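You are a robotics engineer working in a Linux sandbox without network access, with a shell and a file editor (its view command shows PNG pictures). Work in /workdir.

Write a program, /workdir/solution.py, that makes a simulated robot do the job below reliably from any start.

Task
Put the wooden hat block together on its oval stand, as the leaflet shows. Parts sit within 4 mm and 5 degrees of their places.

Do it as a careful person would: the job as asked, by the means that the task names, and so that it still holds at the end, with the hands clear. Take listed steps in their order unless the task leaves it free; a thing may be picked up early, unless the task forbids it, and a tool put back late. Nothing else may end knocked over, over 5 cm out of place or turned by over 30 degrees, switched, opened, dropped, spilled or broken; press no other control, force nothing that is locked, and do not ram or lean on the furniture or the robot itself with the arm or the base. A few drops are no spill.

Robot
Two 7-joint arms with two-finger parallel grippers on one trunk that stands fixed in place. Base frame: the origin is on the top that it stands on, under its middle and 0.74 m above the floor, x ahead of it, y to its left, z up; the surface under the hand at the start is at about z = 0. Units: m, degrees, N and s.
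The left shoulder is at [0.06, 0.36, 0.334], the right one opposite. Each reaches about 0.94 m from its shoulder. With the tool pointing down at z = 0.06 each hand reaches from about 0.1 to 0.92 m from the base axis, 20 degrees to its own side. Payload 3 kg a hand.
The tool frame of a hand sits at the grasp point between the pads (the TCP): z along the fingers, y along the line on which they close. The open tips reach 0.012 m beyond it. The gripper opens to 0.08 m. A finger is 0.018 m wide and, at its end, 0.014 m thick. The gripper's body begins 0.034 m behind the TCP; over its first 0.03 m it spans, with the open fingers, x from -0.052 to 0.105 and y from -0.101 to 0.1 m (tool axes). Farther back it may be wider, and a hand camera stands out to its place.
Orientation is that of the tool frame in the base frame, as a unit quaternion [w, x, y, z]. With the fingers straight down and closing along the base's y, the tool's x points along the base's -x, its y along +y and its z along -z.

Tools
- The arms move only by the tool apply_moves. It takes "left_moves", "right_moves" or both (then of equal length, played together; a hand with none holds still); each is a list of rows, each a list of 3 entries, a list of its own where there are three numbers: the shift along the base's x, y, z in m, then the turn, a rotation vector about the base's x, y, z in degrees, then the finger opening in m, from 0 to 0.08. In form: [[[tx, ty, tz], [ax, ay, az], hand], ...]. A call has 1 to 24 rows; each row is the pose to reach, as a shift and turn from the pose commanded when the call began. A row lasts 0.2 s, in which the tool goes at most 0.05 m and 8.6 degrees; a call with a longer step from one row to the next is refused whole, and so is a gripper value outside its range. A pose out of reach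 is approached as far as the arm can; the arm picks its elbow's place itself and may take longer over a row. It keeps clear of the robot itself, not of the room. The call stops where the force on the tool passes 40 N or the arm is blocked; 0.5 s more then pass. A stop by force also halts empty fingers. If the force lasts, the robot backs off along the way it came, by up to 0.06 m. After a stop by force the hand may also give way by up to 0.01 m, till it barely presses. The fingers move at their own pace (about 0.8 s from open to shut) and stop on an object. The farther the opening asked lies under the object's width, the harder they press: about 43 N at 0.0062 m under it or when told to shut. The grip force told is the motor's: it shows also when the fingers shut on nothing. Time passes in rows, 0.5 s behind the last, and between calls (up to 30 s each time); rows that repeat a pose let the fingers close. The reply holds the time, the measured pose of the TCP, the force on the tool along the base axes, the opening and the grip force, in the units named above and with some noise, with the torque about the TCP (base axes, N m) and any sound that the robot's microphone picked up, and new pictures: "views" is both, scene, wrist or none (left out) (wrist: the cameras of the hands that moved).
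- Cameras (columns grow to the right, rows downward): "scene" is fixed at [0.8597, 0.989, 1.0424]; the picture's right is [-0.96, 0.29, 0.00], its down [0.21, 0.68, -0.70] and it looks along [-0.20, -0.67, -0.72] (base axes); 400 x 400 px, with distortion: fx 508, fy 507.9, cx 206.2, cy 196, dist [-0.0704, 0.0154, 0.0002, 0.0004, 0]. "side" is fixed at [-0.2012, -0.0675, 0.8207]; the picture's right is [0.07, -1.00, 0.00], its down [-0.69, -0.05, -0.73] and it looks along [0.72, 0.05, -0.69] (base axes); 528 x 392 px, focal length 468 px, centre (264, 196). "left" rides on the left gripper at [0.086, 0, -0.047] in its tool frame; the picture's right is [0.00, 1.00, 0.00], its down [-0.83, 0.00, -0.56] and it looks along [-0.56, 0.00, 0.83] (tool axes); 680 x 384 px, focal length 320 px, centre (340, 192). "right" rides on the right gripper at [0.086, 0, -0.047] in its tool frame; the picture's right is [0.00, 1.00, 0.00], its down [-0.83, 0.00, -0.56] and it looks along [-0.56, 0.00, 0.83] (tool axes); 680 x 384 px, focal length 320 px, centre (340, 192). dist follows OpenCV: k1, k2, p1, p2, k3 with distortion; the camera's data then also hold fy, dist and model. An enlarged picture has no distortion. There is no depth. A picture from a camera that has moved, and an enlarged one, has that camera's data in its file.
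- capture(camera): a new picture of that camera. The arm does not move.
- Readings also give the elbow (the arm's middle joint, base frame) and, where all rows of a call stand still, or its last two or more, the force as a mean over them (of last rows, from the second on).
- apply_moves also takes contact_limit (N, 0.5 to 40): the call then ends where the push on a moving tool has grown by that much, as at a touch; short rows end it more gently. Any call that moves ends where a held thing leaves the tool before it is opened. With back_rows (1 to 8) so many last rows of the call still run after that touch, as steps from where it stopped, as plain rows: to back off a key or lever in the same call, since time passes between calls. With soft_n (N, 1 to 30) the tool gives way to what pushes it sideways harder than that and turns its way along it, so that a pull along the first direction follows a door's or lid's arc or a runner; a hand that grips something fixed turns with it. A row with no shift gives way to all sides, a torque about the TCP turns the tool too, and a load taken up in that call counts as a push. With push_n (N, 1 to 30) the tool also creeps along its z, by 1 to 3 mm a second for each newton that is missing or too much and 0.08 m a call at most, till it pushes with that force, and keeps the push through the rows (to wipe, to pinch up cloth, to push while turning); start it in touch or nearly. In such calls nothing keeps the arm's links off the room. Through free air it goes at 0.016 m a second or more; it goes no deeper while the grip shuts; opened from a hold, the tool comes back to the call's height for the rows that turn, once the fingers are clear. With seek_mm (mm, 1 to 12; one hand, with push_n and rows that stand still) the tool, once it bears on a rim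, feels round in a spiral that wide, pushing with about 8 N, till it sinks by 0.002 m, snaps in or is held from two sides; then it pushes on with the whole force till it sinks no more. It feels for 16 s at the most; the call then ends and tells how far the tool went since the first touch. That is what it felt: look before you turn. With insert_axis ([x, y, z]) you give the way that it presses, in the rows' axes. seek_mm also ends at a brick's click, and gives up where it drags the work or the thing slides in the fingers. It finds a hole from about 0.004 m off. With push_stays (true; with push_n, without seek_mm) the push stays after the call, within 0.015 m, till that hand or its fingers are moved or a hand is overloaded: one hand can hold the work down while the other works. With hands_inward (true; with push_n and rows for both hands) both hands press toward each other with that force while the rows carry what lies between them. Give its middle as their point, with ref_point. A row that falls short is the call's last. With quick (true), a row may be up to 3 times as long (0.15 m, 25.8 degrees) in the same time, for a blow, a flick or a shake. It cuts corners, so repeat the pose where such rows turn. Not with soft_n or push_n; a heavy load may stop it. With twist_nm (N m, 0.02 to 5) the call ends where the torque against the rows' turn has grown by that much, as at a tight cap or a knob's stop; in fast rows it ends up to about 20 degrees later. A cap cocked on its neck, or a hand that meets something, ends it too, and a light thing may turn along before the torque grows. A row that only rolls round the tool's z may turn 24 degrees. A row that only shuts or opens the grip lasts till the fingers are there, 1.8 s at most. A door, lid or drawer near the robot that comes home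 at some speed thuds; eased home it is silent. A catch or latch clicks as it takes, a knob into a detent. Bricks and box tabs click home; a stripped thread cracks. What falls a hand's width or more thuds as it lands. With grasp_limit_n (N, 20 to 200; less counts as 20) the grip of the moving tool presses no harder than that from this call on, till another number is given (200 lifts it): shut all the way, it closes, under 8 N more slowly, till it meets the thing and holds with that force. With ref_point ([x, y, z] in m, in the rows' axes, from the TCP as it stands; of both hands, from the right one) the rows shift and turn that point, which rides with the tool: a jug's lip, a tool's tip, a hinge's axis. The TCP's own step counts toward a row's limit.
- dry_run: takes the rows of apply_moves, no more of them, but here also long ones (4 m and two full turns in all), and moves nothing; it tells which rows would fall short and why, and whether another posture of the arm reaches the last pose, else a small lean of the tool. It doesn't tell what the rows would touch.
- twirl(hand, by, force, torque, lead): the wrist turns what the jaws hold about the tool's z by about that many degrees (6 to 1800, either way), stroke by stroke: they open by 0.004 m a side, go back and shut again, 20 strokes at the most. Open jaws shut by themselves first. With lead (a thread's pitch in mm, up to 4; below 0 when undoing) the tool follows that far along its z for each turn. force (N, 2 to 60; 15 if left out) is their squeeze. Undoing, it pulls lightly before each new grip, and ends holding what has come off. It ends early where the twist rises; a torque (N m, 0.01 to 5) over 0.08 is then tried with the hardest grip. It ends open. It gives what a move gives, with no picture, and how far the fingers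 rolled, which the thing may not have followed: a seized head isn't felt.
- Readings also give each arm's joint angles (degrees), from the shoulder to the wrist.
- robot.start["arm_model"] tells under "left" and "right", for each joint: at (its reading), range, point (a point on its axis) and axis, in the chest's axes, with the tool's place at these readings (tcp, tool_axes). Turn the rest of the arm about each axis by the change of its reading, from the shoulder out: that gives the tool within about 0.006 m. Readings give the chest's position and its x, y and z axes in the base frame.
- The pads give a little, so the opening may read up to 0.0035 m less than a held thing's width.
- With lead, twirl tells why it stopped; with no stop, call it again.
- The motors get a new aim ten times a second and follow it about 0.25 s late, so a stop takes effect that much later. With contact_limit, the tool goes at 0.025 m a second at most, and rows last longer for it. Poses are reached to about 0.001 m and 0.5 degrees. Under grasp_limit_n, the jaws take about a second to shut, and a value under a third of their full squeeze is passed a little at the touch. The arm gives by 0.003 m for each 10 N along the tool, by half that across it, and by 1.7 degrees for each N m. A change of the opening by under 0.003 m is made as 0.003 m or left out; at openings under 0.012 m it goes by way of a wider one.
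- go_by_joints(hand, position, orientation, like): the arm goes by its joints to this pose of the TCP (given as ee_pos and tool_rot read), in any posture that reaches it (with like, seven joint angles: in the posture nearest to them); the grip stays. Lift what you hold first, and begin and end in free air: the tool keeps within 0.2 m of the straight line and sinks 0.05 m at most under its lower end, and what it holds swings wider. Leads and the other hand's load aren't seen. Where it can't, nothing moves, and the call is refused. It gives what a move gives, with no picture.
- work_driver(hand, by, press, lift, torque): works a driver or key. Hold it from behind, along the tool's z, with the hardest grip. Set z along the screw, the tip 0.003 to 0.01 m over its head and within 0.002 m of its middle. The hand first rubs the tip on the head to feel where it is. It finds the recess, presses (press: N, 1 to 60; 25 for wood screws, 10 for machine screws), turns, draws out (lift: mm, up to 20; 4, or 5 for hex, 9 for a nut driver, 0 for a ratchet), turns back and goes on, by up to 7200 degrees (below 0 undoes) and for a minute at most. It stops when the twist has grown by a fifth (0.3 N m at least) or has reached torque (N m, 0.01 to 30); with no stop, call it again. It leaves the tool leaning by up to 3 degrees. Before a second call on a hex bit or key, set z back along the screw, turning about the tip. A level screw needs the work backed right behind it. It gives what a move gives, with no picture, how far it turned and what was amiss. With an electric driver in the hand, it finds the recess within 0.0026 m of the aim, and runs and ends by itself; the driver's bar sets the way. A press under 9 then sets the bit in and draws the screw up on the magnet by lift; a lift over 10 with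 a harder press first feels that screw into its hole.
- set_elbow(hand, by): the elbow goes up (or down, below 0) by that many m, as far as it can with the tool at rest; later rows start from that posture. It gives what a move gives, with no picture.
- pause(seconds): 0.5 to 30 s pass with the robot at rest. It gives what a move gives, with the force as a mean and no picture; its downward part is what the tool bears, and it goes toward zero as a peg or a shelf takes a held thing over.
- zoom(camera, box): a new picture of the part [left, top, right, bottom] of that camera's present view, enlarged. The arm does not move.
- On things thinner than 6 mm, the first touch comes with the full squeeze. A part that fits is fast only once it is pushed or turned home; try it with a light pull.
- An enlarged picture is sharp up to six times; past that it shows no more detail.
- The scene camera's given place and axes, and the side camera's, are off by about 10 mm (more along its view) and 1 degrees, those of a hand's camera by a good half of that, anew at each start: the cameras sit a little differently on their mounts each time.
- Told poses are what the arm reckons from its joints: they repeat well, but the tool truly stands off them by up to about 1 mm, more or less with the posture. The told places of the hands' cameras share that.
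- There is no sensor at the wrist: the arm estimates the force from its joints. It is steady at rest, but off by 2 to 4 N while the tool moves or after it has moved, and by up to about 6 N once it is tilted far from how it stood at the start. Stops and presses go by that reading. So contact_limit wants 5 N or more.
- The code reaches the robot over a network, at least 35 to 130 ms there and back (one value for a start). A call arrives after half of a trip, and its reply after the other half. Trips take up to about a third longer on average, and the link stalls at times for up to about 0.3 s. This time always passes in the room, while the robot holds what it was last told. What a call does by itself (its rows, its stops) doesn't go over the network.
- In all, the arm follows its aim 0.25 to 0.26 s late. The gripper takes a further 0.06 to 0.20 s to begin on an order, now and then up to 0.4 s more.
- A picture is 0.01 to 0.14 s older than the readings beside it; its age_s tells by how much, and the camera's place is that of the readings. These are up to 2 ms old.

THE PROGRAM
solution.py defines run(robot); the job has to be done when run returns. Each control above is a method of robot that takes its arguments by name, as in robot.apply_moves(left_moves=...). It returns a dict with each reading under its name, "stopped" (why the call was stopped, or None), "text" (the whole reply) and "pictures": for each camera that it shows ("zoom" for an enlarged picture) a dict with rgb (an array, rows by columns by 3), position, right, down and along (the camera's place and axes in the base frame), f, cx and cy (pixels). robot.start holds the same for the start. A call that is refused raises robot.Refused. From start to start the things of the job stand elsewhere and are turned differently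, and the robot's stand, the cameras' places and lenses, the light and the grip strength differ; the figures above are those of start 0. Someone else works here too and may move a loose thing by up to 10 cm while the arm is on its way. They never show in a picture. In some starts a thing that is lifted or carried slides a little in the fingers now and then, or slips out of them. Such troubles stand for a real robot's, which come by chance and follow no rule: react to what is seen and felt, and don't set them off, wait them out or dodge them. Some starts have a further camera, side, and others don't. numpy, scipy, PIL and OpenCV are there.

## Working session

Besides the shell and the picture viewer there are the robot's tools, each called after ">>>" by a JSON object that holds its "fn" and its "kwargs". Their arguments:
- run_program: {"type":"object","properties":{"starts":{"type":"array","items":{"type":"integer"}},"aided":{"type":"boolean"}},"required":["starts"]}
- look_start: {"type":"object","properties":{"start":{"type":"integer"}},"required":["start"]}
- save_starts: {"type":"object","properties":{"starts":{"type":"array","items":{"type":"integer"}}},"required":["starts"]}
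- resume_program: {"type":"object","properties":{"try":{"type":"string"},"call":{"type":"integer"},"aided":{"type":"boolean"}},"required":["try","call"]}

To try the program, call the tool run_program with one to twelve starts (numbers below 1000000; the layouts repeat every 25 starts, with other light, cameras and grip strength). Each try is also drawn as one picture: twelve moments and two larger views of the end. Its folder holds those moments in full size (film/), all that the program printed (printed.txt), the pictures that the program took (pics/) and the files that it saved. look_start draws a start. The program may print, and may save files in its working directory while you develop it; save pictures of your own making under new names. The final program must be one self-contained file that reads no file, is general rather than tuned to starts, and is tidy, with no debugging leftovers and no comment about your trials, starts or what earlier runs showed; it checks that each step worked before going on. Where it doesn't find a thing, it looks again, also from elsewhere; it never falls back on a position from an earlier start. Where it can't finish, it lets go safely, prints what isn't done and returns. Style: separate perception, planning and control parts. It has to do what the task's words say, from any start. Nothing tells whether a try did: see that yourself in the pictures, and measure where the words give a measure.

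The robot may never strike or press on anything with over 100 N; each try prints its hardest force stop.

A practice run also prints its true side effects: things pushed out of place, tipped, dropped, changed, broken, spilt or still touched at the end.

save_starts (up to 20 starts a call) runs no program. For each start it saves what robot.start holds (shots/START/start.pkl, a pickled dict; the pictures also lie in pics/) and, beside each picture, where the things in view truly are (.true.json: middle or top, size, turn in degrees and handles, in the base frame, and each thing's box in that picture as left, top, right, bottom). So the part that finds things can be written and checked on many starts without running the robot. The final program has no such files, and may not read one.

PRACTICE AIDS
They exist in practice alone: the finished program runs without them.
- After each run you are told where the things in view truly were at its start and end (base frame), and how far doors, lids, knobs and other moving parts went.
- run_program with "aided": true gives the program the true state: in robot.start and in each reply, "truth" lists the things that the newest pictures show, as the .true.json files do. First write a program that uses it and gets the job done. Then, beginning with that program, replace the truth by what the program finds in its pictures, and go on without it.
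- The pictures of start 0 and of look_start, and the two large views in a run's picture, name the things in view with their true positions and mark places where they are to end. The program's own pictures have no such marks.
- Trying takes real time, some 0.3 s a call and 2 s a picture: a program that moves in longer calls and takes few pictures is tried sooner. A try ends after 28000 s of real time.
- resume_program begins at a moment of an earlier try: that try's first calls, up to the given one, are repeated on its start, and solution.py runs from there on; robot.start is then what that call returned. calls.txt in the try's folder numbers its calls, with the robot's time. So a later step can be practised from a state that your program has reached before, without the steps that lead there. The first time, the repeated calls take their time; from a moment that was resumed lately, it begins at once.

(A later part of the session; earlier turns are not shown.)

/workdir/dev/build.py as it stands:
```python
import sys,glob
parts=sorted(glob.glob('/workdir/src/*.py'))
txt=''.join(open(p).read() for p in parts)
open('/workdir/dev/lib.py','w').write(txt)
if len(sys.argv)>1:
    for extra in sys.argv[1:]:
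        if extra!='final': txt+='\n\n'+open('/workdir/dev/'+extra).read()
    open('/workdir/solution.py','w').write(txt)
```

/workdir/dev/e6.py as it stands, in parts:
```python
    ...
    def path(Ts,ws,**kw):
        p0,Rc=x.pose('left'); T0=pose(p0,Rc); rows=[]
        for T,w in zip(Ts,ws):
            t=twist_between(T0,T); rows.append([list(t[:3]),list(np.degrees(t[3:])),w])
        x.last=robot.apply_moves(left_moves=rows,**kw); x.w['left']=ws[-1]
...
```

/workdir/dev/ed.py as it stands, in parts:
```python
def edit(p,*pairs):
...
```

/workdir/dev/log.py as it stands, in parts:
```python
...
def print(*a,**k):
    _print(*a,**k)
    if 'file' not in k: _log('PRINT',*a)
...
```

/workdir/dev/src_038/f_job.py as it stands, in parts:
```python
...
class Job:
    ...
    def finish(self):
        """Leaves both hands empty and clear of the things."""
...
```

```bash
cd /workdir; cat src/d_righting.py src/e_control.py
```

```text
# ======================================================================================
# Planning: what the jaws can't take is pushed with the shut fingertips. A long piece on its
# side is too wide for them: it goes with its foot against the board's edge, and up over that
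# ======================================================================================

@dataclass(eq=False)
class Push:
    """The poses that a part goes through, and for each way of pointing the shut fingers, those of the tool.

    The tool's poses from the level one on are the arc that tips the part up, if the push ends with that.
    """
    motion: np.ndarray
    tools: np.ndarray
    level: int

    @property
    def tips_up(self):
        return self.tools.shape[1] > self.level


@dataclass
class Stroke:
    """A push as one arm is to make it, and where that leaves the part."""
    hand: str
    posture: np.ndarray
    tools: np.ndarray
    arc: np.ndarray
    result: np.ndarray


class Resting:
    """A part in one way of resting, and how a fingertip can push it.

    Its poses are those of a level frame on the floor under its centre of mass.
    A spot to push on is the heading of the push, and how far to the left of the centre of mass it acts.
    """

    RUN_UP = 0.012
    OVERRUN = 0.005
    FIST = Gripper.points(0.0)
    POINTINGS = [turn(Z, bearing) @ turn(Y, lean) @ turn(Z, roll) @ TOOL_DOWN for roll in range(0, 360, 30)
                 for bearing, lean in [(0, 0), *itertools.product(range(0, 360, 45), (18, 34, 50))]]

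    def __init__(self, shape, rest, height, spots):
        """Takes the part's pose in that frame, and the height and the spots to push at."""
        self.rest, self.height, self.spots = rest, height, spots
        self.solid = Solid(apply(rest, shape.corners))
        self.skin = self.solid.skin(0.015)
        self.base = self.skin[self.skin[:, 2] < BOARD_TOP + 0.002]

    def _touching(self, T, ahead):
        """The tool brought up to the part from behind T; None unless a finger's back meets it, clear of the pads."""
        T = shifted(T, -0.15 * ahead)
        T = shifted(T, min(self.solid.entry(apply(T, self.FIST), ahead), 0.3) * ahead)
        gaps = self.solid.distance(apply(T, self.FIST))
        pads, body = np.abs(self.FIST[:, 1]) < 0.0075, self.FIST[:, 2] < -0.03
        return T if gaps[pads].min() > 0.0015 and gaps[body].min() > 0.004 else None

    def _fingertip(self, T, ahead):
        """The foremost and lowest point of the fingers, in the tool's frame."""
        tips = self.FIST[self.FIST[:, 2] > 0.011]
        reach = apply(T, tips) @ (ahead - Z)
        return tips[reach > reach.max() - 0.001].mean(0)

    @cached_property
    def touches(self):
        touches = {}
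        for bearing, side in self.spots:
            ahead, left = turn(Z, bearing)[:3, :2].T
            point = side * left + self.height * Z
            tools = [shifted(T, point - apply(T, self._fingertip(T, ahead))) for T in self.POINTINGS]
            tools = [self._touching(T, ahead) for T in tools if apply(T, self.FIST)[:, 2].min() > 0.004]
            touches[bearing, side] = np.reshape([T for T in tools if T is not None], (-1, 4, 4))
        return touches

    def push(self, spot, motion, touches=None, beyond=OVERRUN):
        """The tool runs up to the spot, goes along with the part, and a little beyond."""
        ahead = turn(Z, spot[0])[:3, 0]
        path = np.array([pose(-self.RUN_UP * ahead), *motion, motion[-1] @ pose(beyond * ahead)])
        return Push(np.array(motion), path @ (self.touches[spot] if touches is None else touches)[:, None], len(path))


class Lying(Resting):
    """The long piece on its flat or its curved side, with its frame's x toward its foot."""

    FOOT = 0.048
    FEEL = 0.011
    TIPPINGS = np.linspace(0, 84, 13)
    CROWN = (0, 0)
    SPOTS = [CROWN, (0, -0.035), (0, 0.035), (90, 0), (-90, 0), *((180, y) for y in (0, -0.02, 0.02, -0.055, 0.055))]

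    def __init__(self, up, height, gyration):
        """Takes the way that its curved side faces, the height to push at, and how widely its weight is spread."""
        super().__init__(LONG, pose((self.FOOT, 0, LONG.high[1]), np.c_[-up * Y, up * Z, -X]), height, self.SPOTS)
        self.gyration = gyration

    @cached_property
    def slides(self):
        """A push beside the centre of mass turns the piece about a point on the other side of it."""
        pushes = []
        for (bearing, side), length in itertools.product(self.spots, (0.025, 0.06)):
            left = turn(Z, bearing)[:3, 1]
            pivot = -self.gyration ** 2 / (side or 1e-5) * left
            lever = self.touches[bearing, side][:, :2, 3].mean(0) - pivot[:2]
            angle = np.degrees(length / np.linalg.norm(lever)) * np.sign(pivot @ left)
            pushes.append(self.push((bearing, side), [spun(np.eye(4), pivot, a) for a in np.linspace(0, angle, 4)]))
        return pushes

    @cached_property
    def tipping(self):
        return np.array([spun(np.eye(4), self.FOOT * X + BOARD_TOP * Z, angle, Y) for angle in self.TIPPINGS])

    def _arc(self, first):
        """The fingertip lifts the crown round, while the tool leans ahead as little as will keep the pads clear."""
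        tip = apply(first, self._fingertip(first, X))
        for lean in range(0, 61, 10):
            turns = self.TIPPINGS * (lean / self.TIPPINGS[-1] - 1)
            touching = (self._touching(spun(first, tip, angle, Y), X) for angle in turns[::-1])
            touching = list(itertools.takewhile(lambda T: T is not None, touching))
            if len(touching) == len(turns):
                return self.tipping @ touching[::-1]
        return None

    @cached_property
    def arcs(self):
        return np.array([path for path in map(self._arc, self.touches[self.CROWN]) if path is not None])

    def tip_up(self, motion):
        """A push on the crown that brings the foot flush with the edge, and then tips the piece up."""
        push, flush = self.push(self.CROWN, motion, self.arcs[:, 0], self.FEEL), motion[-1]
        return Push(np.vstack([motion, flush @ self.tipping]), np.hstack([push.tools, flush @ self.arcs]), push.level)


class Pusher:
    """Tells which pushes a part has room for, and how an arm can make them."""

    COARSE_FIST = thinned(Resting.FIST, 0.012)

    def __init__(self, planner, part, resting):
        self.planner, self.scene, self.part, self.resting = planner, planner.scene, part, resting
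        self.rooms = {hand: planner.router.room(hand, (part,), other_at_home=True) for hand in HANDS}
        self.obstacles = Room([thing for thing in self.scene.found() if thing not in (part, self.scene.board)],
                              [MAST] + [Solid(planner.router.body.clouds(hand)[0]) for hand in HANDS])

    def _on_board(self, points):
        """How far inside the board's outline the points are."""
        return (BOARD.high[:2] - np.abs(apply(inverse(self.scene.board.pose), points)[..., :2])).min(-1)

    def _has_way(self, start, push):
        """Whether the part stays on the table, meets nothing, and doesn't have to climb onto the board."""
        poses = start @ push.motion
        gaps = self.obstacles.clearance_at(shifted(poses, 0.008 * Z), self.resting.skin)
        overlaps = np.array([self._on_board(apply(T, self.resting.base)).max() for T in poses])
        if self._on_board(start[:3, 3]) < 0 and overlaps.max() > max(overlaps[0], 0) + 0.006 and not push.tips_up:
            return False
        overhangs = self.scene.table.distance(poses[:, :3, 3])
        return gaps.min() > min(0.005, gaps[0] - 0.001) and overhangs[-1] < max(-0.08, overhangs[0] - 0.01)

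    def _stroke(self, start, push):
        """The easiest way for an arm to make the push, or None."""
        if not len(push.tools) or not self._has_way(start, push):
            return None
        paths, options = start @ push.tools, []
        for hand, room in self.rooms.items():
            gaps = room.clearance_at(paths[:, [0, -1]], self.COARSE_FIST).reshape(-1, 2).min(1)
            clear = paths[gaps > 0.003]
            costs = self.planner.reach_costs(hand, clear[:, [0, -1]], room).reshape(-1, 2).sum(1) if len(clear) else []
            options += [(cost + path[0, 2, 2], hand, path) for cost, path in zip(costs, clear) if cost < np.inf]
        for _, hand, path in sorted(options, key=lambda option: option[0])[:10]:
            way = [*self.planner.approach(path[0]), *path, *self.planner.approach(path[-1])[::-1]]
            chain, room = self.planner.chains[hand], self.rooms[hand]
            (q,), _ = chain.postures(way[0])
            if (room.clearance_at(in_steps(way), Resting.FIST).min() > 0.003
                    and self.planner.strain_along(chain, q, way, room) < Planner.MOST_STRAIN):
                return Stroke(hand, q, *np.split(path, [push.level]), start @ push.motion[-1] @ self.resting.rest)
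        return None


class Nudger(Pusher):
    """Pushes a part that the jaws can't get at straight ahead, to where it can best be taken."""

    SPOTS = [(bearing, 0) for bearing in range(0, 360, 30)]
    MOST_NUDGES = 6

    def __init__(self, planner, part):
        middle, floor = apply(part.pose, part.shape.core[0]), apply(part.pose, part.shape.corners)[:, 2].min()
        self.start = pose([*middle[:2], floor]) @ turn(Z, heading(min(part.pose[:3, :3].T, key=lambda a: abs(a[2]))))
        super().__init__(planner, part, Resting(part.shape, inverse(self.start) @ part.pose, 0.022, self.SPOTS))

    def next_stroke(self):
        self.planner.grudges["nudges", self.part] += 1
        if self.planner.grudges["nudges", self.part] > self.MOST_NUDGES:
            return None
        pushes = [self.resting.push(spot, [pose(d * turn(Z, spot[0])[:3, 0]) for d in np.linspace(0, length, 5)])
                  for spot in self.SPOTS for length in (0.04, 0.09)]
        strokes = [stroke for push in pushes if (stroke := self._stroke(self.start, push))]
        return min(strokes, key=self._awkwardness, default=None)

    def _awkwardness(self, stroke):
        """The cost of the third best way to take the part afterward; without three, how cramped its place is."""
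        room = Room([thing for thing in self.scene.found() if thing is not self.part])
        costs = sorted(cost for cost, _, _ in self.planner.picks(self.part.shape, stroke.result, room))
        gap = self.obstacles.clearance(stroke.result[None, None, :3, 3], 0.15)[0]
        place = stroke.result[:2, 3]
        reach = min(np.linalg.norm(place - chain.shoulder[:2]) for chain in self.planner.chains.values())
        return costs[2] if len(costs) > 2 else 20 - len(costs) - gap + 3 * max(abs(reach - 0.5) - 0.1, 0)


class Righter(Pusher):
    """Searches for the fewest pushes that stand a lying long piece on the board."""

    FLAT_DOWN, CURVE_DOWN = Lying(1, 0.016, 0.05), Lying(-1, 0.03, 0.028)
    MOST_TRIALS = 900

    def __init__(self, planner, part):
        super().__init__(planner, part, self.FLAT_DOWN if part.pose[2, 1] > 0 else self.CURVE_DOWN)
        self.start = self._settled(pose(apply(part.pose, Lying.FOOT * Z)) @ turn(Z, heading(-part.pose[:3, 2])))
        halves = np.tile(BOARD.high[:2], 2)
        self.edges = [(self.scene.board.pose @ turn(Z, 90 * i) @ pose(-halves[i] * X), halves[i - 1]) for i in range(4)]

    @staticmethod
    def is_lying(part):
        return part.shape is LONG and part.pose is not None and abs(part.pose[2, 1]) > 0.8

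    def _settled(self, T):
        return shifted(T, (BOARD_TOP * (self._on_board(T[:3, 3]) > 0) - T[2, 3]) * Z)

    def _dockings(self, start):
        """With its foot near an edge, the push that brings it flush; a short one can tip the piece up too."""
        for edge, half in self.edges:
            local = inverse(edge) @ start
            yaw = heading(local[:3, 0])
            corner = apply(local, (Lying.FOOT, -np.sign(yaw) * self.resting.base[:, 1].max(), 0))
            gap = -corner[0] / np.cos(np.radians(yaw))
            touching = local @ pose(gap * X)
            flush = spun(touching, corner + gap * local[:3, 0], -yaw)
            if abs(yaw) < 25 and -0.004 < gap < 0.06 and abs(flush[1, 3]) < half - 0.04:
                motion = inverse(local) @ [local, touching, flush]
                yield self.resting.push(Lying.CROWN, motion)
                if abs(yaw) < 8 and gap < 0.015:
                    yield self.resting.tip_up(motion)

    def _berths(self, edge, half):
        """The poses against one of the board's edges from which the piece can be tipped up."""
        poses = [edge @ pose((-Lying.FOOT, y, 0)) for y in np.arange(0.05 - half, half - 0.04, 0.03)]
        tip_up = self.resting.tip_up([np.eye(4)])
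        return [T for T in poses if gap_between(T, self.start)[0] < 0.45 and self._stroke(T, tip_up)]

    @staticmethod
    def _to_go(T, berths):
        return min(distance + angle / 900 for distance, angle in (gap_between(T, berth) for berth in berths))

    @staticmethod
    def _cell(T):
        return (*np.round(T[:3, 3] / 0.012), round(heading(T[:3, 0]) / 8))

    def next_stroke(self):
        """The first push toward the nearest edge to tip the piece up at; edges that it had no way to come last."""
        grudges = self.planner.grudges
        edges = {i: berths for i, edge in enumerate(self.edges) if (berths := self._berths(*edge))}
        for i in sorted(edges, key=lambda i: (grudges["edge", i], self._to_go(self.start, edges[i]))):
            if stroke := self._first_stroke(edges[i]):
                return stroke
            grudges["edge", i] += 1
        return None

    def _first_stroke(self, berths):
        """The first push of the best series; one that was made twice from the same place isn't tried again."""
        order, seen, frontier, grudges = itertools.count(), set(), [], self.planner.grudges

        def branch(start, pushes_so_far, first):
            for push in [*self._dockings(start), *self.resting.slides]:
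                guess = -np.inf if push.tips_up else pushes_so_far + 35 * self._to_go(start @ push.motion[-1], berths)
                heapq.heappush(frontier, (guess, next(order), start, push, pushes_so_far + 1, first))

        branch(self.start, 0, None)
        for _ in range(self.MOST_TRIALS):
            if not frontier:
                break
            _, _, start, push, count, first = heapq.heappop(frontier)
            end = start @ push.motion[-1]
            cell, step = (self._cell(end), push.level), (self._cell(start), self._cell(end))
            if cell not in seen and grudges[step] < 2 and (stroke := self._stroke(start, push)):
                first = first or (stroke, step)
                if push.tips_up:
                    grudges[first[1]] += 1
                    return first[0]
                seen.add(cell)
                branch(self._settled(end), count, first)
        return None


# ======================================================================================
# Control: the robot's readings and moves
# ======================================================================================

class Setback(Exception):
    """A step didn't work; the job goes on from a fresh look."""


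class Body:
    """The robot, with poses in place of its rows and readings."""

    ROWS_PER_CALL = 20

    def __init__(self, robot):
        self.robot, self.state = robot, robot.start
        chest = pose(self.state["chest position"], np.array(self.state["chest axes"]).T)
        self.chains = {hand: Chain(self.state["arm_model"][hand], chest) for hand in HANDS}
        self.openings = dict.fromkeys(HANDS, FULL_OPENING)

    def call(self, control, **arguments):
        try:
            reply = getattr(self.robot, control)(**arguments)
        except self.robot.Refused as refusal:
            raise Setback(f"{control} was refused: {refusal}")
        self.state = {**self.state, **reply}
        return reply

    def tool(self, hand):
        w, x, y, z = self.state[hand + "_tool_rot"]
        return pose(self.state[hand + "_ee_pos"], Rotation.from_quat([x, y, z, w]).as_matrix())

    def joints(self, hand):
        return np.array(self.state[hand + "_joint angles"])

    def width(self, hand):
        return self.state[hand + "_width"]

    def force(self, hand):
        return np.array(self.state[hand + "_wrist_force"])

    def clouds(self, hand):
        return self.chains[hand].clouds(self.joints(hand), self.width(hand))

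    def move(self, hand, poses, step=0.03, **options):
        """Takes the tool through the poses in straight lines; tells why it stopped early, if it did."""
        path = [self.tool(hand)] + in_steps([self.tool(hand), *poses], step, 250 * step)
        for first in range(0, len(path) - 1, self.ROWS_PER_CALL):
            twists = [twist_between(path[first], T) for T in path[first + 1:first + 1 + self.ROWS_PER_CALL]]
            rows = [[t[:3].tolist(), np.degrees(t[3:]).tolist(), self.openings[hand]] for t in twists]
            stopped = self.call("apply_moves", **{hand + "_moves": rows}, **options)["stopped"]
            if stopped:
                return stopped
        return None

    def set_opening(self, hand, opening):
        self.openings[hand] = opening
        self.call("apply_moves", **{hand + "_moves": [[[0, 0, 0], [0, 0, 0], opening]] * 3})

    def picture(self, hand, of=None):
        """A new picture of the hand's camera; enlarged to show the given points, if there are any."""
        if of is None:
            return self.call("capture", camera=hand)["pictures"][hand]
        lens = self.robot.start["pictures"][hand]
        size, local = np.array(lens["rgb"].shape[1::-1]), apply(inverse(self.tool(hand) @ CAMERA_ON_TOOL), of)
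        pixels = local[:, :2] / local[:, 2:] * lens["f"] + [lens["cx"], lens["cy"]]
        box = np.clip([pixels.min(0) - 8, pixels.max(0) + 8], 0, size)
        return self.call("zoom", camera=hand, box=np.int32(box).ravel().tolist())["pictures"]["zoom"]

    def swing(self, hand, q):
        """Takes the arm to a posture by its joints."""
        T = self.chains[hand].forward(q)[2][0]
        x, y, z, w = Rotation.from_matrix(T[:3, :3]).as_quat()
        reply = self.call("go_by_joints", hand=hand, position=T[:3, 3].tolist(), orientation=[w, x, y, z],
                          like=q.tolist())
        if reply["stopped"] or gap_between(self.tool(hand), T)[0] > 0.02:
            raise Setback(f"the {hand} arm didn't arrive: {reply['stopped']}")
```

```bash
cd /workdir; cat src/f_job.py
```

```text
# ======================================================================================
# Control: the job
# ======================================================================================

class Stuck(Exception):
    """There is no way to go on."""


class Job:
    """Fetches and seats one part after the other, and looks after every step."""

    MAX_ROUNDS = 60
    TOUCH = 9.0
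    BUMP = 12.0
    SHOVE = 15.0
    # The squeeze on a piece as it is tipped up: light while it would shove the board.
    SQUEEZES = np.interp(Lying.TIPPINGS, (15, 45), (8, 11))
    GIVE = 0.0002
    # The brim's holes have to slide over the pegs' tips, and the key between the crown pieces.
    PRESS = {BRIM: 24.0, LONG: TOUCH, SHORT: TOUCH, KEY: 16.0}
    ON_PEGS = PEG_TOP - STAND_TOP - 0.005
    SHORT_OF_UPRIGHT = 0.004
    # Where else a part is tried, in its own frame, when it lands on something instead of going in.
    FEELERS = [(0, 0), (0, 0), (0, 0.0007), (0, -0.0007), (0.001, 0.0014), (-0.001, -0.0014), (0.0015, 0), (-0.0015, 0)]

    def __init__(self, robot):
        self.body, self.scene = Body(robot), Scene()
        self.assembly, self.router = Assembly(self.scene), Router(self.body, self.scene)
        self.planner = Planner(self.router, self.assembly)
        self.hold = self.goal = None

    def work(self):
        for _ in range(self.MAX_ROUNDS):
            try:
                if self.scene.missing():
                    self.survey()
                if not self.hold and not self.assembly.loose():
                    self.inspect()
                    if not self.assembly.loose():
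                        return
                    continue
                if self.hold:
                    self.deliver()
                elif transfer := self.planner.next_transfer():
                    self.fetch(transfer)
                else:
                    self.push(*self.next_push())
            except Setback as setback:
                print(f"Setback: {setback}")
                self.withdraw()
        raise Stuck("too many setbacks")

    # Moving

    def travel(self, hand, q):
        """Takes an empty hand to a posture; tells whether there was a route."""
        if np.abs(q - self.body.joints(hand)).max() < 5:
            return True
        route = self.router.route(hand, q)
        for posture in route or []:
            self.body.swing(hand, posture)
        return route is not None

    def send_home(self, hand):
        """Takes an empty hand out of the way; where the other arm hems it in, that one goes first if it can."""
        homes = self.router.homes
        if not self.travel(hand, homes[hand]) and not self.hold and self.travel(other(hand), homes[other(hand)]):
            self.travel(hand, homes[hand])

    def move(self, hand, poses, **options):
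        """Moves a hand, and the belief about what it holds; tells why it stopped early, if it did."""
        stopped = self.body.move(hand, poses, **options)
        if self.hold and self.hold.hand == hand:
            part = self.hold.part
            part.pose = self.body.tool(hand) @ inverse(self.hold.grasp)
            if self.body.width(hand) < self.hold.planned.width - 0.012:
                self.hold = None
                self.scene.lose(part)
                raise Setback(f"the {part.shape.name} slipped out of the fingers")
        return stopped

    def move_freely(self, hand, poses, **options):
        if stopped := self.move(hand, poses, **options):
            raise Setback(f"the {hand} hand met something: {stopped}")

    def withdraw(self):
        """Takes each hand that is down among the things straight up."""
        for hand in HANDS:
            tool, holds = self.body.tool(hand), self.hold and self.hold.hand == hand
            try:
                if holds:
                    self.move(hand, [shifted(tool, 0.02 * Z)])
                elif tool[2, 3] < Planner.HOVER_HEIGHT:
                    self.move(hand, self.planner.approach(tool)[::-1])
            except Setback as setback:
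                print(f"Setback: {setback}")

    # Looking

    def view(self, hand, of=None):
        picture = self.body.picture(hand, of)
        return View(picture, self.scene.mounts[hand], self.body.clouds("left") + self.body.clouds("right"))

    def track(self, views):
        """Updates the scene from the views, along with how the held part sits in the fingers."""
        found, hold = self.scene.found(), self.hold
        if hold:
            T = self.body.tool(hold.hand) @ inverse(hold.grasp)
            self.scene.assume(hold.part, T, Scene.in_hand(T, hold.grasp))
        self.scene.track(views, hold)
        if hold:
            hold.grasp = inverse(hold.part.pose) @ self.body.tool(hold.hand)
        return [thing for thing in found if thing.pose is None]

    def look(self, views):
        if gone := self.track(views):
            raise Setback(f"the {gone[0].shape.name} is no longer where it was")

    def tour(self, hand, again):
        postures, reached = self.body.chains[hand].postures(survey_poses(hand, again))
        views = [self.view(hand) for q in postures[reached] if self.travel(hand, q)]
        self.send_home(hand)
        return views

    def survey(self):
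        """Searches for the missing things from high up: where last seen, then everywhere, then from other places."""
        hands = [other(self.hold.hand)] if self.hold else HANDS
        for hand in hands:
            self.send_home(hand)
        near = [hand for hand in hands if self.scene.was_on_side(mirrored(hand, Y))]
        rounds = [(near, False), ([hand for hand in hands if hand not in near], False), (hands, True)]
        views = []
        for group, again in (each for each in rounds if each[0]):
            views += [view for hand in group for view in self.tour(hand, again)]
            if self.scene.found():
                self.track(views)
            self.scene.search(views, self.assembly.vacancies())
            if not self.scene.missing():
                return
        if self.scene.stand.pose is None or not self.hold and all(part.pose is None for part in self.assembly.due()):
            raise Stuck("can't find the " + ", ".join(thing.shape.name for thing in self.scene.missing()))

    def inspect(self):
        """Looks the finished block over from both sides."""
        views = []
        for hand in HANDS:
            self.send_home(hand)
        for hand in HANDS:
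            points = self.block_points()
            if self.watch(hand, points):
                views.append(self.view(hand, points))
            self.send_home(hand)
        self.look(views)

    def block_points(self):
        return apply(self.scene.stand.pose, np.vstack([oval(0.135, 0.12, 0.02, 16), oval(0.08, 0.06, 0.13, 12)]))

    def watch(self, hand, points):
        return any(self.travel(hand, q) for q in self.router.watching(hand, points)[:6])

    # Fetching

    def fetch(self, transfer):
        hand, part, grasp = transfer.hand, transfer.part, transfer.grasp
        self.send_home(other(hand))
        self.planner.grudges[hand, grasp] += 0.5
        if not self.travel(hand, transfer.posture):
            raise Setback(f"the {hand} arm has no route to the {part.shape.name}")
        self.body.openings[hand] = grasp.entering
        planned = part.pose
        pick = self.checked_pick(transfer, planned)
        self.move_freely(hand, [self.planner.approach(pick)[1]], contact_limit=self.BUMP)
        pick = self.checked_pick(transfer, planned)
        self.move_freely(hand, [self.planner.approach(pick)[1], pick], contact_limit=self.BUMP)
        self.body.set_opening(hand, 0.0)
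        if not -0.007 < self.body.width(hand) - grasp.width < 0.004:
            self.body.set_opening(hand, grasp.entering)
            self.scene.lose(part)
            raise Setback(f"the fingers didn't close well on the {part.shape.name}")
        self.planner.grudges[hand, grasp] -= 0.5
        self.planner.grudges[part] += 1
        self.hold, self.goal = Hold(hand, part, grasp.pose, grasp), transfer.goal
        self.move_freely(hand, [shifted(self.body.tool(hand), 0.012 * Z)], step=0.006)
        self.look([self.view(hand)])

    def checked_pick(self, transfer, planned):
        """The tool's pose for the grasp after a fresh look, provided that things still lie as when it was planned."""
        hand, part, grasp = transfer.hand, transfer.part, transfer.grasp
        self.check_unmoved(hand, part, planned)
        pick = part.pose @ grasp.pose
        if not self.planner.has_room(self.router.room(hand, (part,)), [*self.planner.approach(pick), pick], grasp):
            raise Setback(f"things round the {part.shape.name} have moved")
        return pick

    def check_unmoved(self, hand, part, planned):
        self.look([self.view(hand)])
        distance, angle = gap_between(planned, part.pose)
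        if distance > 0.01 or angle > 8:
            raise Setback(f"the {part.shape.name} has moved")

    # Pushing what the jaws can't take

    def next_push(self):
        due = [part for part in self.assembly.due() if part.pose is not None and part.shape is not BRIM]
        pushers = [(Righter, part) for part in self.scene.parts if Righter.is_lying(part)]
        for pusher, part in pushers + [(Nudger, part) for part in due] if self.scene.board.pose is not None else []:
            if stroke := pusher(self.planner, part).next_stroke():
                return part, stroke
        raise Stuck(f"there is no way to take hold of the {self.assembly.due()[0].shape.name}")

    def push(self, part, stroke):
        """Makes the stroke; where that leaves the part has then to be seen."""
        hand, (run_up, *tools) = stroke.hand, stroke.tools
        self.send_home(other(hand))
        if not self.travel(hand, stroke.posture):
            raise Setback(f"the {hand} arm has no route to the {part.shape.name}")
        self.check_unmoved(hand, part, part.pose)
        self.body.set_opening(hand, 0.0)
        self.move_freely(hand, [self.planner.approach(run_up)[1], run_up], contact_limit=self.BUMP)
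        self.move(hand, tools, step=0.005, contact_limit=self.TOUCH if len(stroke.arc) else self.SHOVE)
        self.scene.assume(part, stroke.result, Scene.ANYHOW)
        if len(stroke.arc):
            self.tip_up(hand, part, stroke.arc, unit((tools[-1] - tools[-2])[:3, 3]))
        else:
            self.move(hand, [self.body.tool(hand) @ inverse(tools[0]) @ run_up])
        self.move_freely(hand, self.planner.approach(self.body.tool(hand))[::-1], step=0.015)
        self.body.set_opening(hand, FULL_OPENING)
        self.scene.lose(part)

    def tip_up(self, hand, part, arc, ahead):
        """Takes the crown up and over from where the piece was felt to bear on the edge.

        The last bit goes by sight: let go beyond upright, the piece would rock back over the edge.
        """
        along = np.cross(Z, ahead)
        axes = [np.array([along, turn(along, angle)[:3, :3] @ ahead]) for angle in Lying.TIPPINGS]
        steps = [0, 0, *range(len(arc))]
        for i, j in zip(steps, steps[1:]):
            offset = axes[i] @ (self.body.tool(hand) - arc[i])[:3, 3]
            offset += self.GIVE * (axes[i] @ self.body.force(hand) + (0, self.SQUEEZES[j]))
            if np.abs(offset).max() > 0.018 or self.move(hand, [shifted(arc[j], offset @ axes[j])], step=0.006):
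                return
        points = apply(part.pose, box_corners(LONG.low - 0.02, LONG.high + 0.02))
        watched = self.watch(other(hand), points)
        for _ in range(3):
            self.track([self.view(hand)] + ([self.view(other(hand), points)] if watched else []))
            if part.pose is None or part.flat:
                break
            beyond = ahead @ part.pose[:3, 2] * CROWN_TOP + self.SHORT_OF_UPRIGHT
            if not 0.002 < abs(beyond) < 0.03:
                break
            self.move(hand, [shifted(self.body.tool(hand), -beyond * ahead)], step=0.003)
        self.move(hand, [shifted(self.body.tool(hand), 0.01 * Z)], step=0.002)

    # Delivering

    def deliver(self):
        hand, part = self.hold.hand, self.hold.part
        self.send_home(other(hand))
        goals = [] if self.goal is None else [self.goal] + (self.planner.seats(part) if self.goal.on_stand else [])
        goal, path = self.planner.delivery(self.hold, goals + self.planner.spots(part))
        if goal is None:
            self.planner.grudges[hand, self.hold.planned] += 2
            self.put_down()
            raise Setback(f"the {part.shape.name} can't be taken anywhere as it is held")
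        self.goal = goal
        self.move_freely(hand, path, step=0.025)
        box = box_corners(part.shape.low, part.shape.high)
        points = np.vstack([apply(part.pose, box), apply(self.assembly.way(goal)[-1], box)])
        points = np.vstack([points, self.block_points()]) if goal.on_stand else points
        watched = self.watch(other(hand), points)

        def look():
            self.look([self.view(hand)] + ([self.view(other(hand), points)] if watched else []))

        self.lower(goal, look)
        self.release(part.pose if goal.on_stand else goal.pose)
        look()
        if goal.on_stand and not self.assembly.seat_of(part):
            raise Setback(f"the {part.shape.name} isn't in its seat")

    def bring(self, tool, touch):
        """Takes the holding hand to a pose, or till it touches something; tells how far above that it then is."""
        hand = self.hold.hand
        self.move(hand, [tool], contact_limit=touch)
        return self.body.tool(hand)[2, 3] - tool[2, 3]

    def align(self, goal, look):
        """Brings the held part over its goal, till a look shows that it is there."""
        hold = self.hold
        for attempt in range(5):
            look()
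            hover = self.assembly.way(goal)[0] @ hold.grasp
            distance, angle = gap_between(hold.part.pose, hover @ inverse(hold.grasp))
            if attempt and distance < 0.002 and angle < 1 or not goal.on_stand and distance < 0.005 and angle < 3:
                return
            level = shifted(hover, max(self.body.tool(hold.hand)[2, 3] - hover[2, 3], 0) * Z)
            self.move_freely(hold.hand, [level, hover], contact_limit=self.BUMP)
        self.goal = None
        raise Setback(f"the {hold.part.shape.name} won't stay over its place")

    def lower(self, goal, look):
        """Sets the held part down in its goal; where it lands on something, lifts it and tries again."""
        hand, shape = self.hold.hand, goal.shape
        slack, press = (0.003, self.PRESS[shape]) if goal.on_stand else (0.006, self.TOUCH)
        for feeler in self.FEELERS:
            self.align(goal, look)
            shift = self.assembly.way(goal)[-1][:3, :2] @ feeler
            hover, *steps, end = shifted(self.assembly.way(goal) @ self.hold.grasp, shift)
            self.bring(hover, self.BUMP)
            went_in = all(self.bring(T, press) < slack for T in steps)
            if went_in and self.bring(shifted(end, -slack * Z), self.TOUCH) < 2.2 * slack:
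                return
            if goal.on_stand and shape is BRIM and self.body.tool(hand)[2, 3] - end[2, 3] < self.ON_PEGS:
                return self.ease_down(end[2, 3])
            tool = self.body.tool(hand)
            self.move(hand, [shifted(tool, (hover[2, 3] - tool[2, 3]) * Z)], step=0.01)
        self.goal = None
        raise Setback(f"the {shape.name} won't go in")

    def ease_down(self, height):
        """Frees a brim half that binds on its pegs by gripping it anew; pulling it would lift the stand."""
        hand = self.hold.hand
        for _ in range(3):
            self.body.set_opening(hand, self.hold.planned.leaving)
            self.body.set_opening(hand, 0.0)
            tool = self.body.tool(hand)
            if self.bring(shifted(tool, (height - tool[2, 3]) * Z), self.PRESS[BRIM]) < 0.002:
                return

    def put_down(self):
        """Lowers the held part till it rests on whatever is under it, and lets go."""
        hand, part = self.hold.hand, self.hold.part
        fall = apply(part.pose, part.shape.corners)[:, 2].min() + 0.01
        self.bring(shifted(self.body.tool(hand), -fall * Z), self.TOUCH)
        self.release(part.pose)
        self.scene.lose(part)

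    def release(self, T):
        """Lets go of the part, which is then expected at T, and backs away."""
        hold, self.hold = self.hold, None
        self.scene.assume(hold.part, T, Scene.RELEASED)
        self.body.set_opening(hold.hand, hold.planned.leaving)
        self.move_freely(hold.hand, self.planner.approach(self.body.tool(hold.hand))[::-1], step=0.015)

    def finish(self):
        """Leaves both hands empty and clear of the things."""
        try:
            if self.hold:
                self.put_down()
            for hand in HANDS:
                self.send_home(hand)
        except Setback as setback:
            print(f"Setback: {setback}")
            self.withdraw()


def run(robot):
    job = Job(robot)
    try:
        job.work()
        outcome = "The hat block is put together."
    except Stuck as reason:
        outcome = f"Not done: {reason}. Not in place: " + ", ".join(part.shape.name for part in job.assembly.loose())
    job.finish()
    print(outcome)
```

```bash
cd /workdir/dev; export OMP_NUM_THREADS=1 OPENBLAS_NUM_THREADS=1; cat sum.py; cat rec.py log.py | head -120; ls ../runs/038_start76; df -h /workdir | tail -1; python build.py final; python -c "
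import ast,sys
s=open('/workdir/solution.py').read(); ast.parse(s); print(len(s.splitlines()), max(map(len,s.splitlines())))
sys.path.insert(0,'/workdir'); import solution"
```

```text
import sys,glob,re
for f in sorted(glob.glob(f'/workdir/runs/{sys.argv[1]}*/log.txt')):
    L=open(f).read().split('\n'); o=f.split('/')[-2]+' '
    for l in L:
        if l.startswith('PLAN'):
            m=l.split(); o+=' '+(m[2][0].upper()+m[3]+('' if 'seat True' in l else '>park') if len(m)>3 else 'NONE')
        elif l.startswith('PRINT S'): o+='!'
        elif l.startswith('search'): o+=' S'+l.split('missing')[1].replace("'",'').replace(' ','').replace('[]','')
        elif 'STOP' in l and 'changed by as much' not in l: o+='#'
        elif re.match(r'#\d+ t\d+ . \d+r d\[0.0, 0.0, [1-9]\d+\.\d\].* o0 clNone',l) and ', 12.0]' not in l: o+='^'
        elif l.startswith('wall'): o+=' '+l.split()[1]
    print(o)
import pickle as _pk, time as _tm
class Rec:
    def __init__(s,robot):
        s._r=robot; s.start=robot.start; s.Refused=robot.Refused; s.log=[]
    def __getattr__(s,name):
        def f(**kw):
            t=_tm.time()
            try: r=getattr(s._r,name)(**kw)
            except s.Refused as e:
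                s.log.append((name,kw,dict(refused=str(e)))); raise
            s.log.append((name,kw,dict(r,wall=_tm.time()-t))); return r
        return f
    def save(s): _pk.dump(dict(start=dict(s.start),log=s.log,notes=s.__dict__.get('notes')),open('rec.pkl','wb'))
import traceback as _tb
_L=open('log.txt','w')
def _log(*a): print(*a,file=_L,flush=True)
def _wrap(cls,name,after):
    f=getattr(cls,name)
    def g(self,*a,**k):
        t=_tm.time(); r=f(self,*a,**k); after(self,r,_tm.time()-t,*a,**k); return r
    setattr(cls,name,g)
def _n(th): return th.shape.name[:2]
def _call(self,r,t,control,**k):
    for l in r['text'].split('\n'):
        if 'leant' in l or 'out of reach' in l: print('NOTE',len(self.robot.log),l[:120])
    if control=='apply_moves':
        h='left' if 'left_moves' in k else 'right'; row=k[h+'_moves'][-1]
        _log(f"#{len(self.robot.log)} t{r['time_s']:.0f} {h[0]} {len(k[h+'_moves'])}r d{np.round(np.array(row[0])*1e3,1).tolist()} a{np.round(row[1],1).tolist()} o{row[2]*1e3:.0f} cl{k.get('contact_limit')} -> {np.round(np.array(r[h+'_ee_pos'])*1e3,1).tolist()} F{r[h+'_wrist_force']} w{r[h+'_width']*1e3:.1f} {('STOP '+r['stopped'][:70]) if r['stopped'] else ''} {r.get('sound') or ''}")
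    elif control=='go_by_joints': _log(f"#{len(self.robot.log)} swing {k['hand'][0]} {np.round(k['position'],2).tolist()}")
_wrap(Body,'call',_call)
_tr=Scene.track
def _track(self,views,held=None):
    t=_tm.time(); before={th:th.pose for th in self.found()}; _tr(self,views,held); o=f'  track {len(views)}v {_tm.time()-t:.1f}s '
    for th,T in before.items():
        if th.pose is None: o+=f'{_n(th)} LOST|'; continue
        c,s=support(views,th,self.found()); d,a=gap_between(T,th.pose)
        if c>15: o+=f"{'*' if held and held.part is th else ''}{_n(th)} {c} {s*100:.0f}% {d*1e3:.1f} {a:.1f}|"
    _log(o); _JOB[0].body.robot.notes.append((len(_JOB[0].body.robot.log),len(views),[th.pose for th in self.things],[m.pose for m in self.mounts.values()],[v.error.pose for v in views]))
Scene.track=_track
_wrap(Scene,'search',lambda s,r,t,v,h:_log(f'search {len(v)}v {t:.0f}s missing',[_n(x) for x in s.missing()]))
def _nt(s,r,t):
    _log(f'PLAN {t:.1f}s',r and f"{r.hand} {_n(r.part)} at {r.part.pose[:3,3].round(3).tolist()} grasp {r.grasp.pose[:3,3].round(3).tolist()} lean {angle_between(r.grasp.pose[:3,2],-Z):.0f} seat {r.goal.on_stand} {s.assembly.way(r.goal)[-1][:3,3].round(3).tolist()} q {r.posture.round().tolist()}")
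_wrap(Planner,'next_transfer',_nt)
_wrap(Job,'withdraw',lambda s,r,t:_log('WITHDRAWN'))
def _dl(s,r,t):
    o='SEATED '
    for p in s.scene.parts:
        if (seat:=s.assembly.seat_of(p)):
            tw=twist_between(np.eye(4),inverse(s.scene.stand.pose@seat.pose)@p.pose); o+=f'{_n(p)} {tw[0]*1e3:.1f} {tw[1]*1e3:.1f} {np.degrees(tw[5]):.1f}|'
    _log(o)
_wrap(Job,'deliver',_dl); _wrap(Job,'inspect',_dl)
_JOB=[]
_wrap(Job,'__init__',lambda s,r,t,robot:_JOB.append(s))
_run=run; _print=print
def print(*a,**k):
    _print(*a,**k)
    if 'file' not in k: _log('PRINT',*a)
def run(robot):
    robot=Rec(robot); robot.notes=[]; t=_tm.time()
    try: _run(robot)
    except Exception: print(_tb.format_exc()[-900:])
    _log(f'wall {_tm.time()-t:.0f}s calls {len(robot.log)}'); robot.save()
def _ns(s,r,t):
    _log(f'STROKE {t:.0f}s',s.start[:3,3].round(3).tolist(),round(heading(s.start[:3,0])),'FD' if s.resting is Righter.FLAT_DOWN else 'CD',r and f"{r.hand} {'TIP' if len(r.arc) else len(r.tools)} {r.tools[0,:3,3].round(3).tolist()} z{r.tools[0,:3,2].round(1).tolist()} => {apply(r.result,.048*Z).round(3).tolist()} {round(heading(-r.result[:3,2]))}")
_wrap(Righter,'next_stroke',_ns)
_wrap(Nudger,'next_stroke',_ns)
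calls.txt
film
film.png
log.txt
pics
printed.txt
rec.pkl
solution.py
/dev/vda        252G  9.1G   73G  12% /
2231 120
```

```bash
cd /workdir/dev; export OMP_NUM_THREADS=1 OPENBLAS_NUM_THREADS=1; python - <<'E'
from ed import edit
edit('f_job.py',("""    job.finish()
    print(outcome)""","""    finally:
        job.finish()
    print(outcome)"""))
E
python build.py final; tail -14 ../solution.py; rm -rf src_039; cp -r ../src src_039
```

```text
            print(f"Setback: {setback}")
            self.withdraw()


def run(robot):
    job = Job(robot)
    try:
        job.work()
        outcome = "The hat block is put together."
    except Stuck as reason:
        outcome = f"Not done: {reason}. Not in place: " + ", ".join(part.shape.name for part in job.assembly.loose())
    finally:
        job.finish()
    print(outcome)
```

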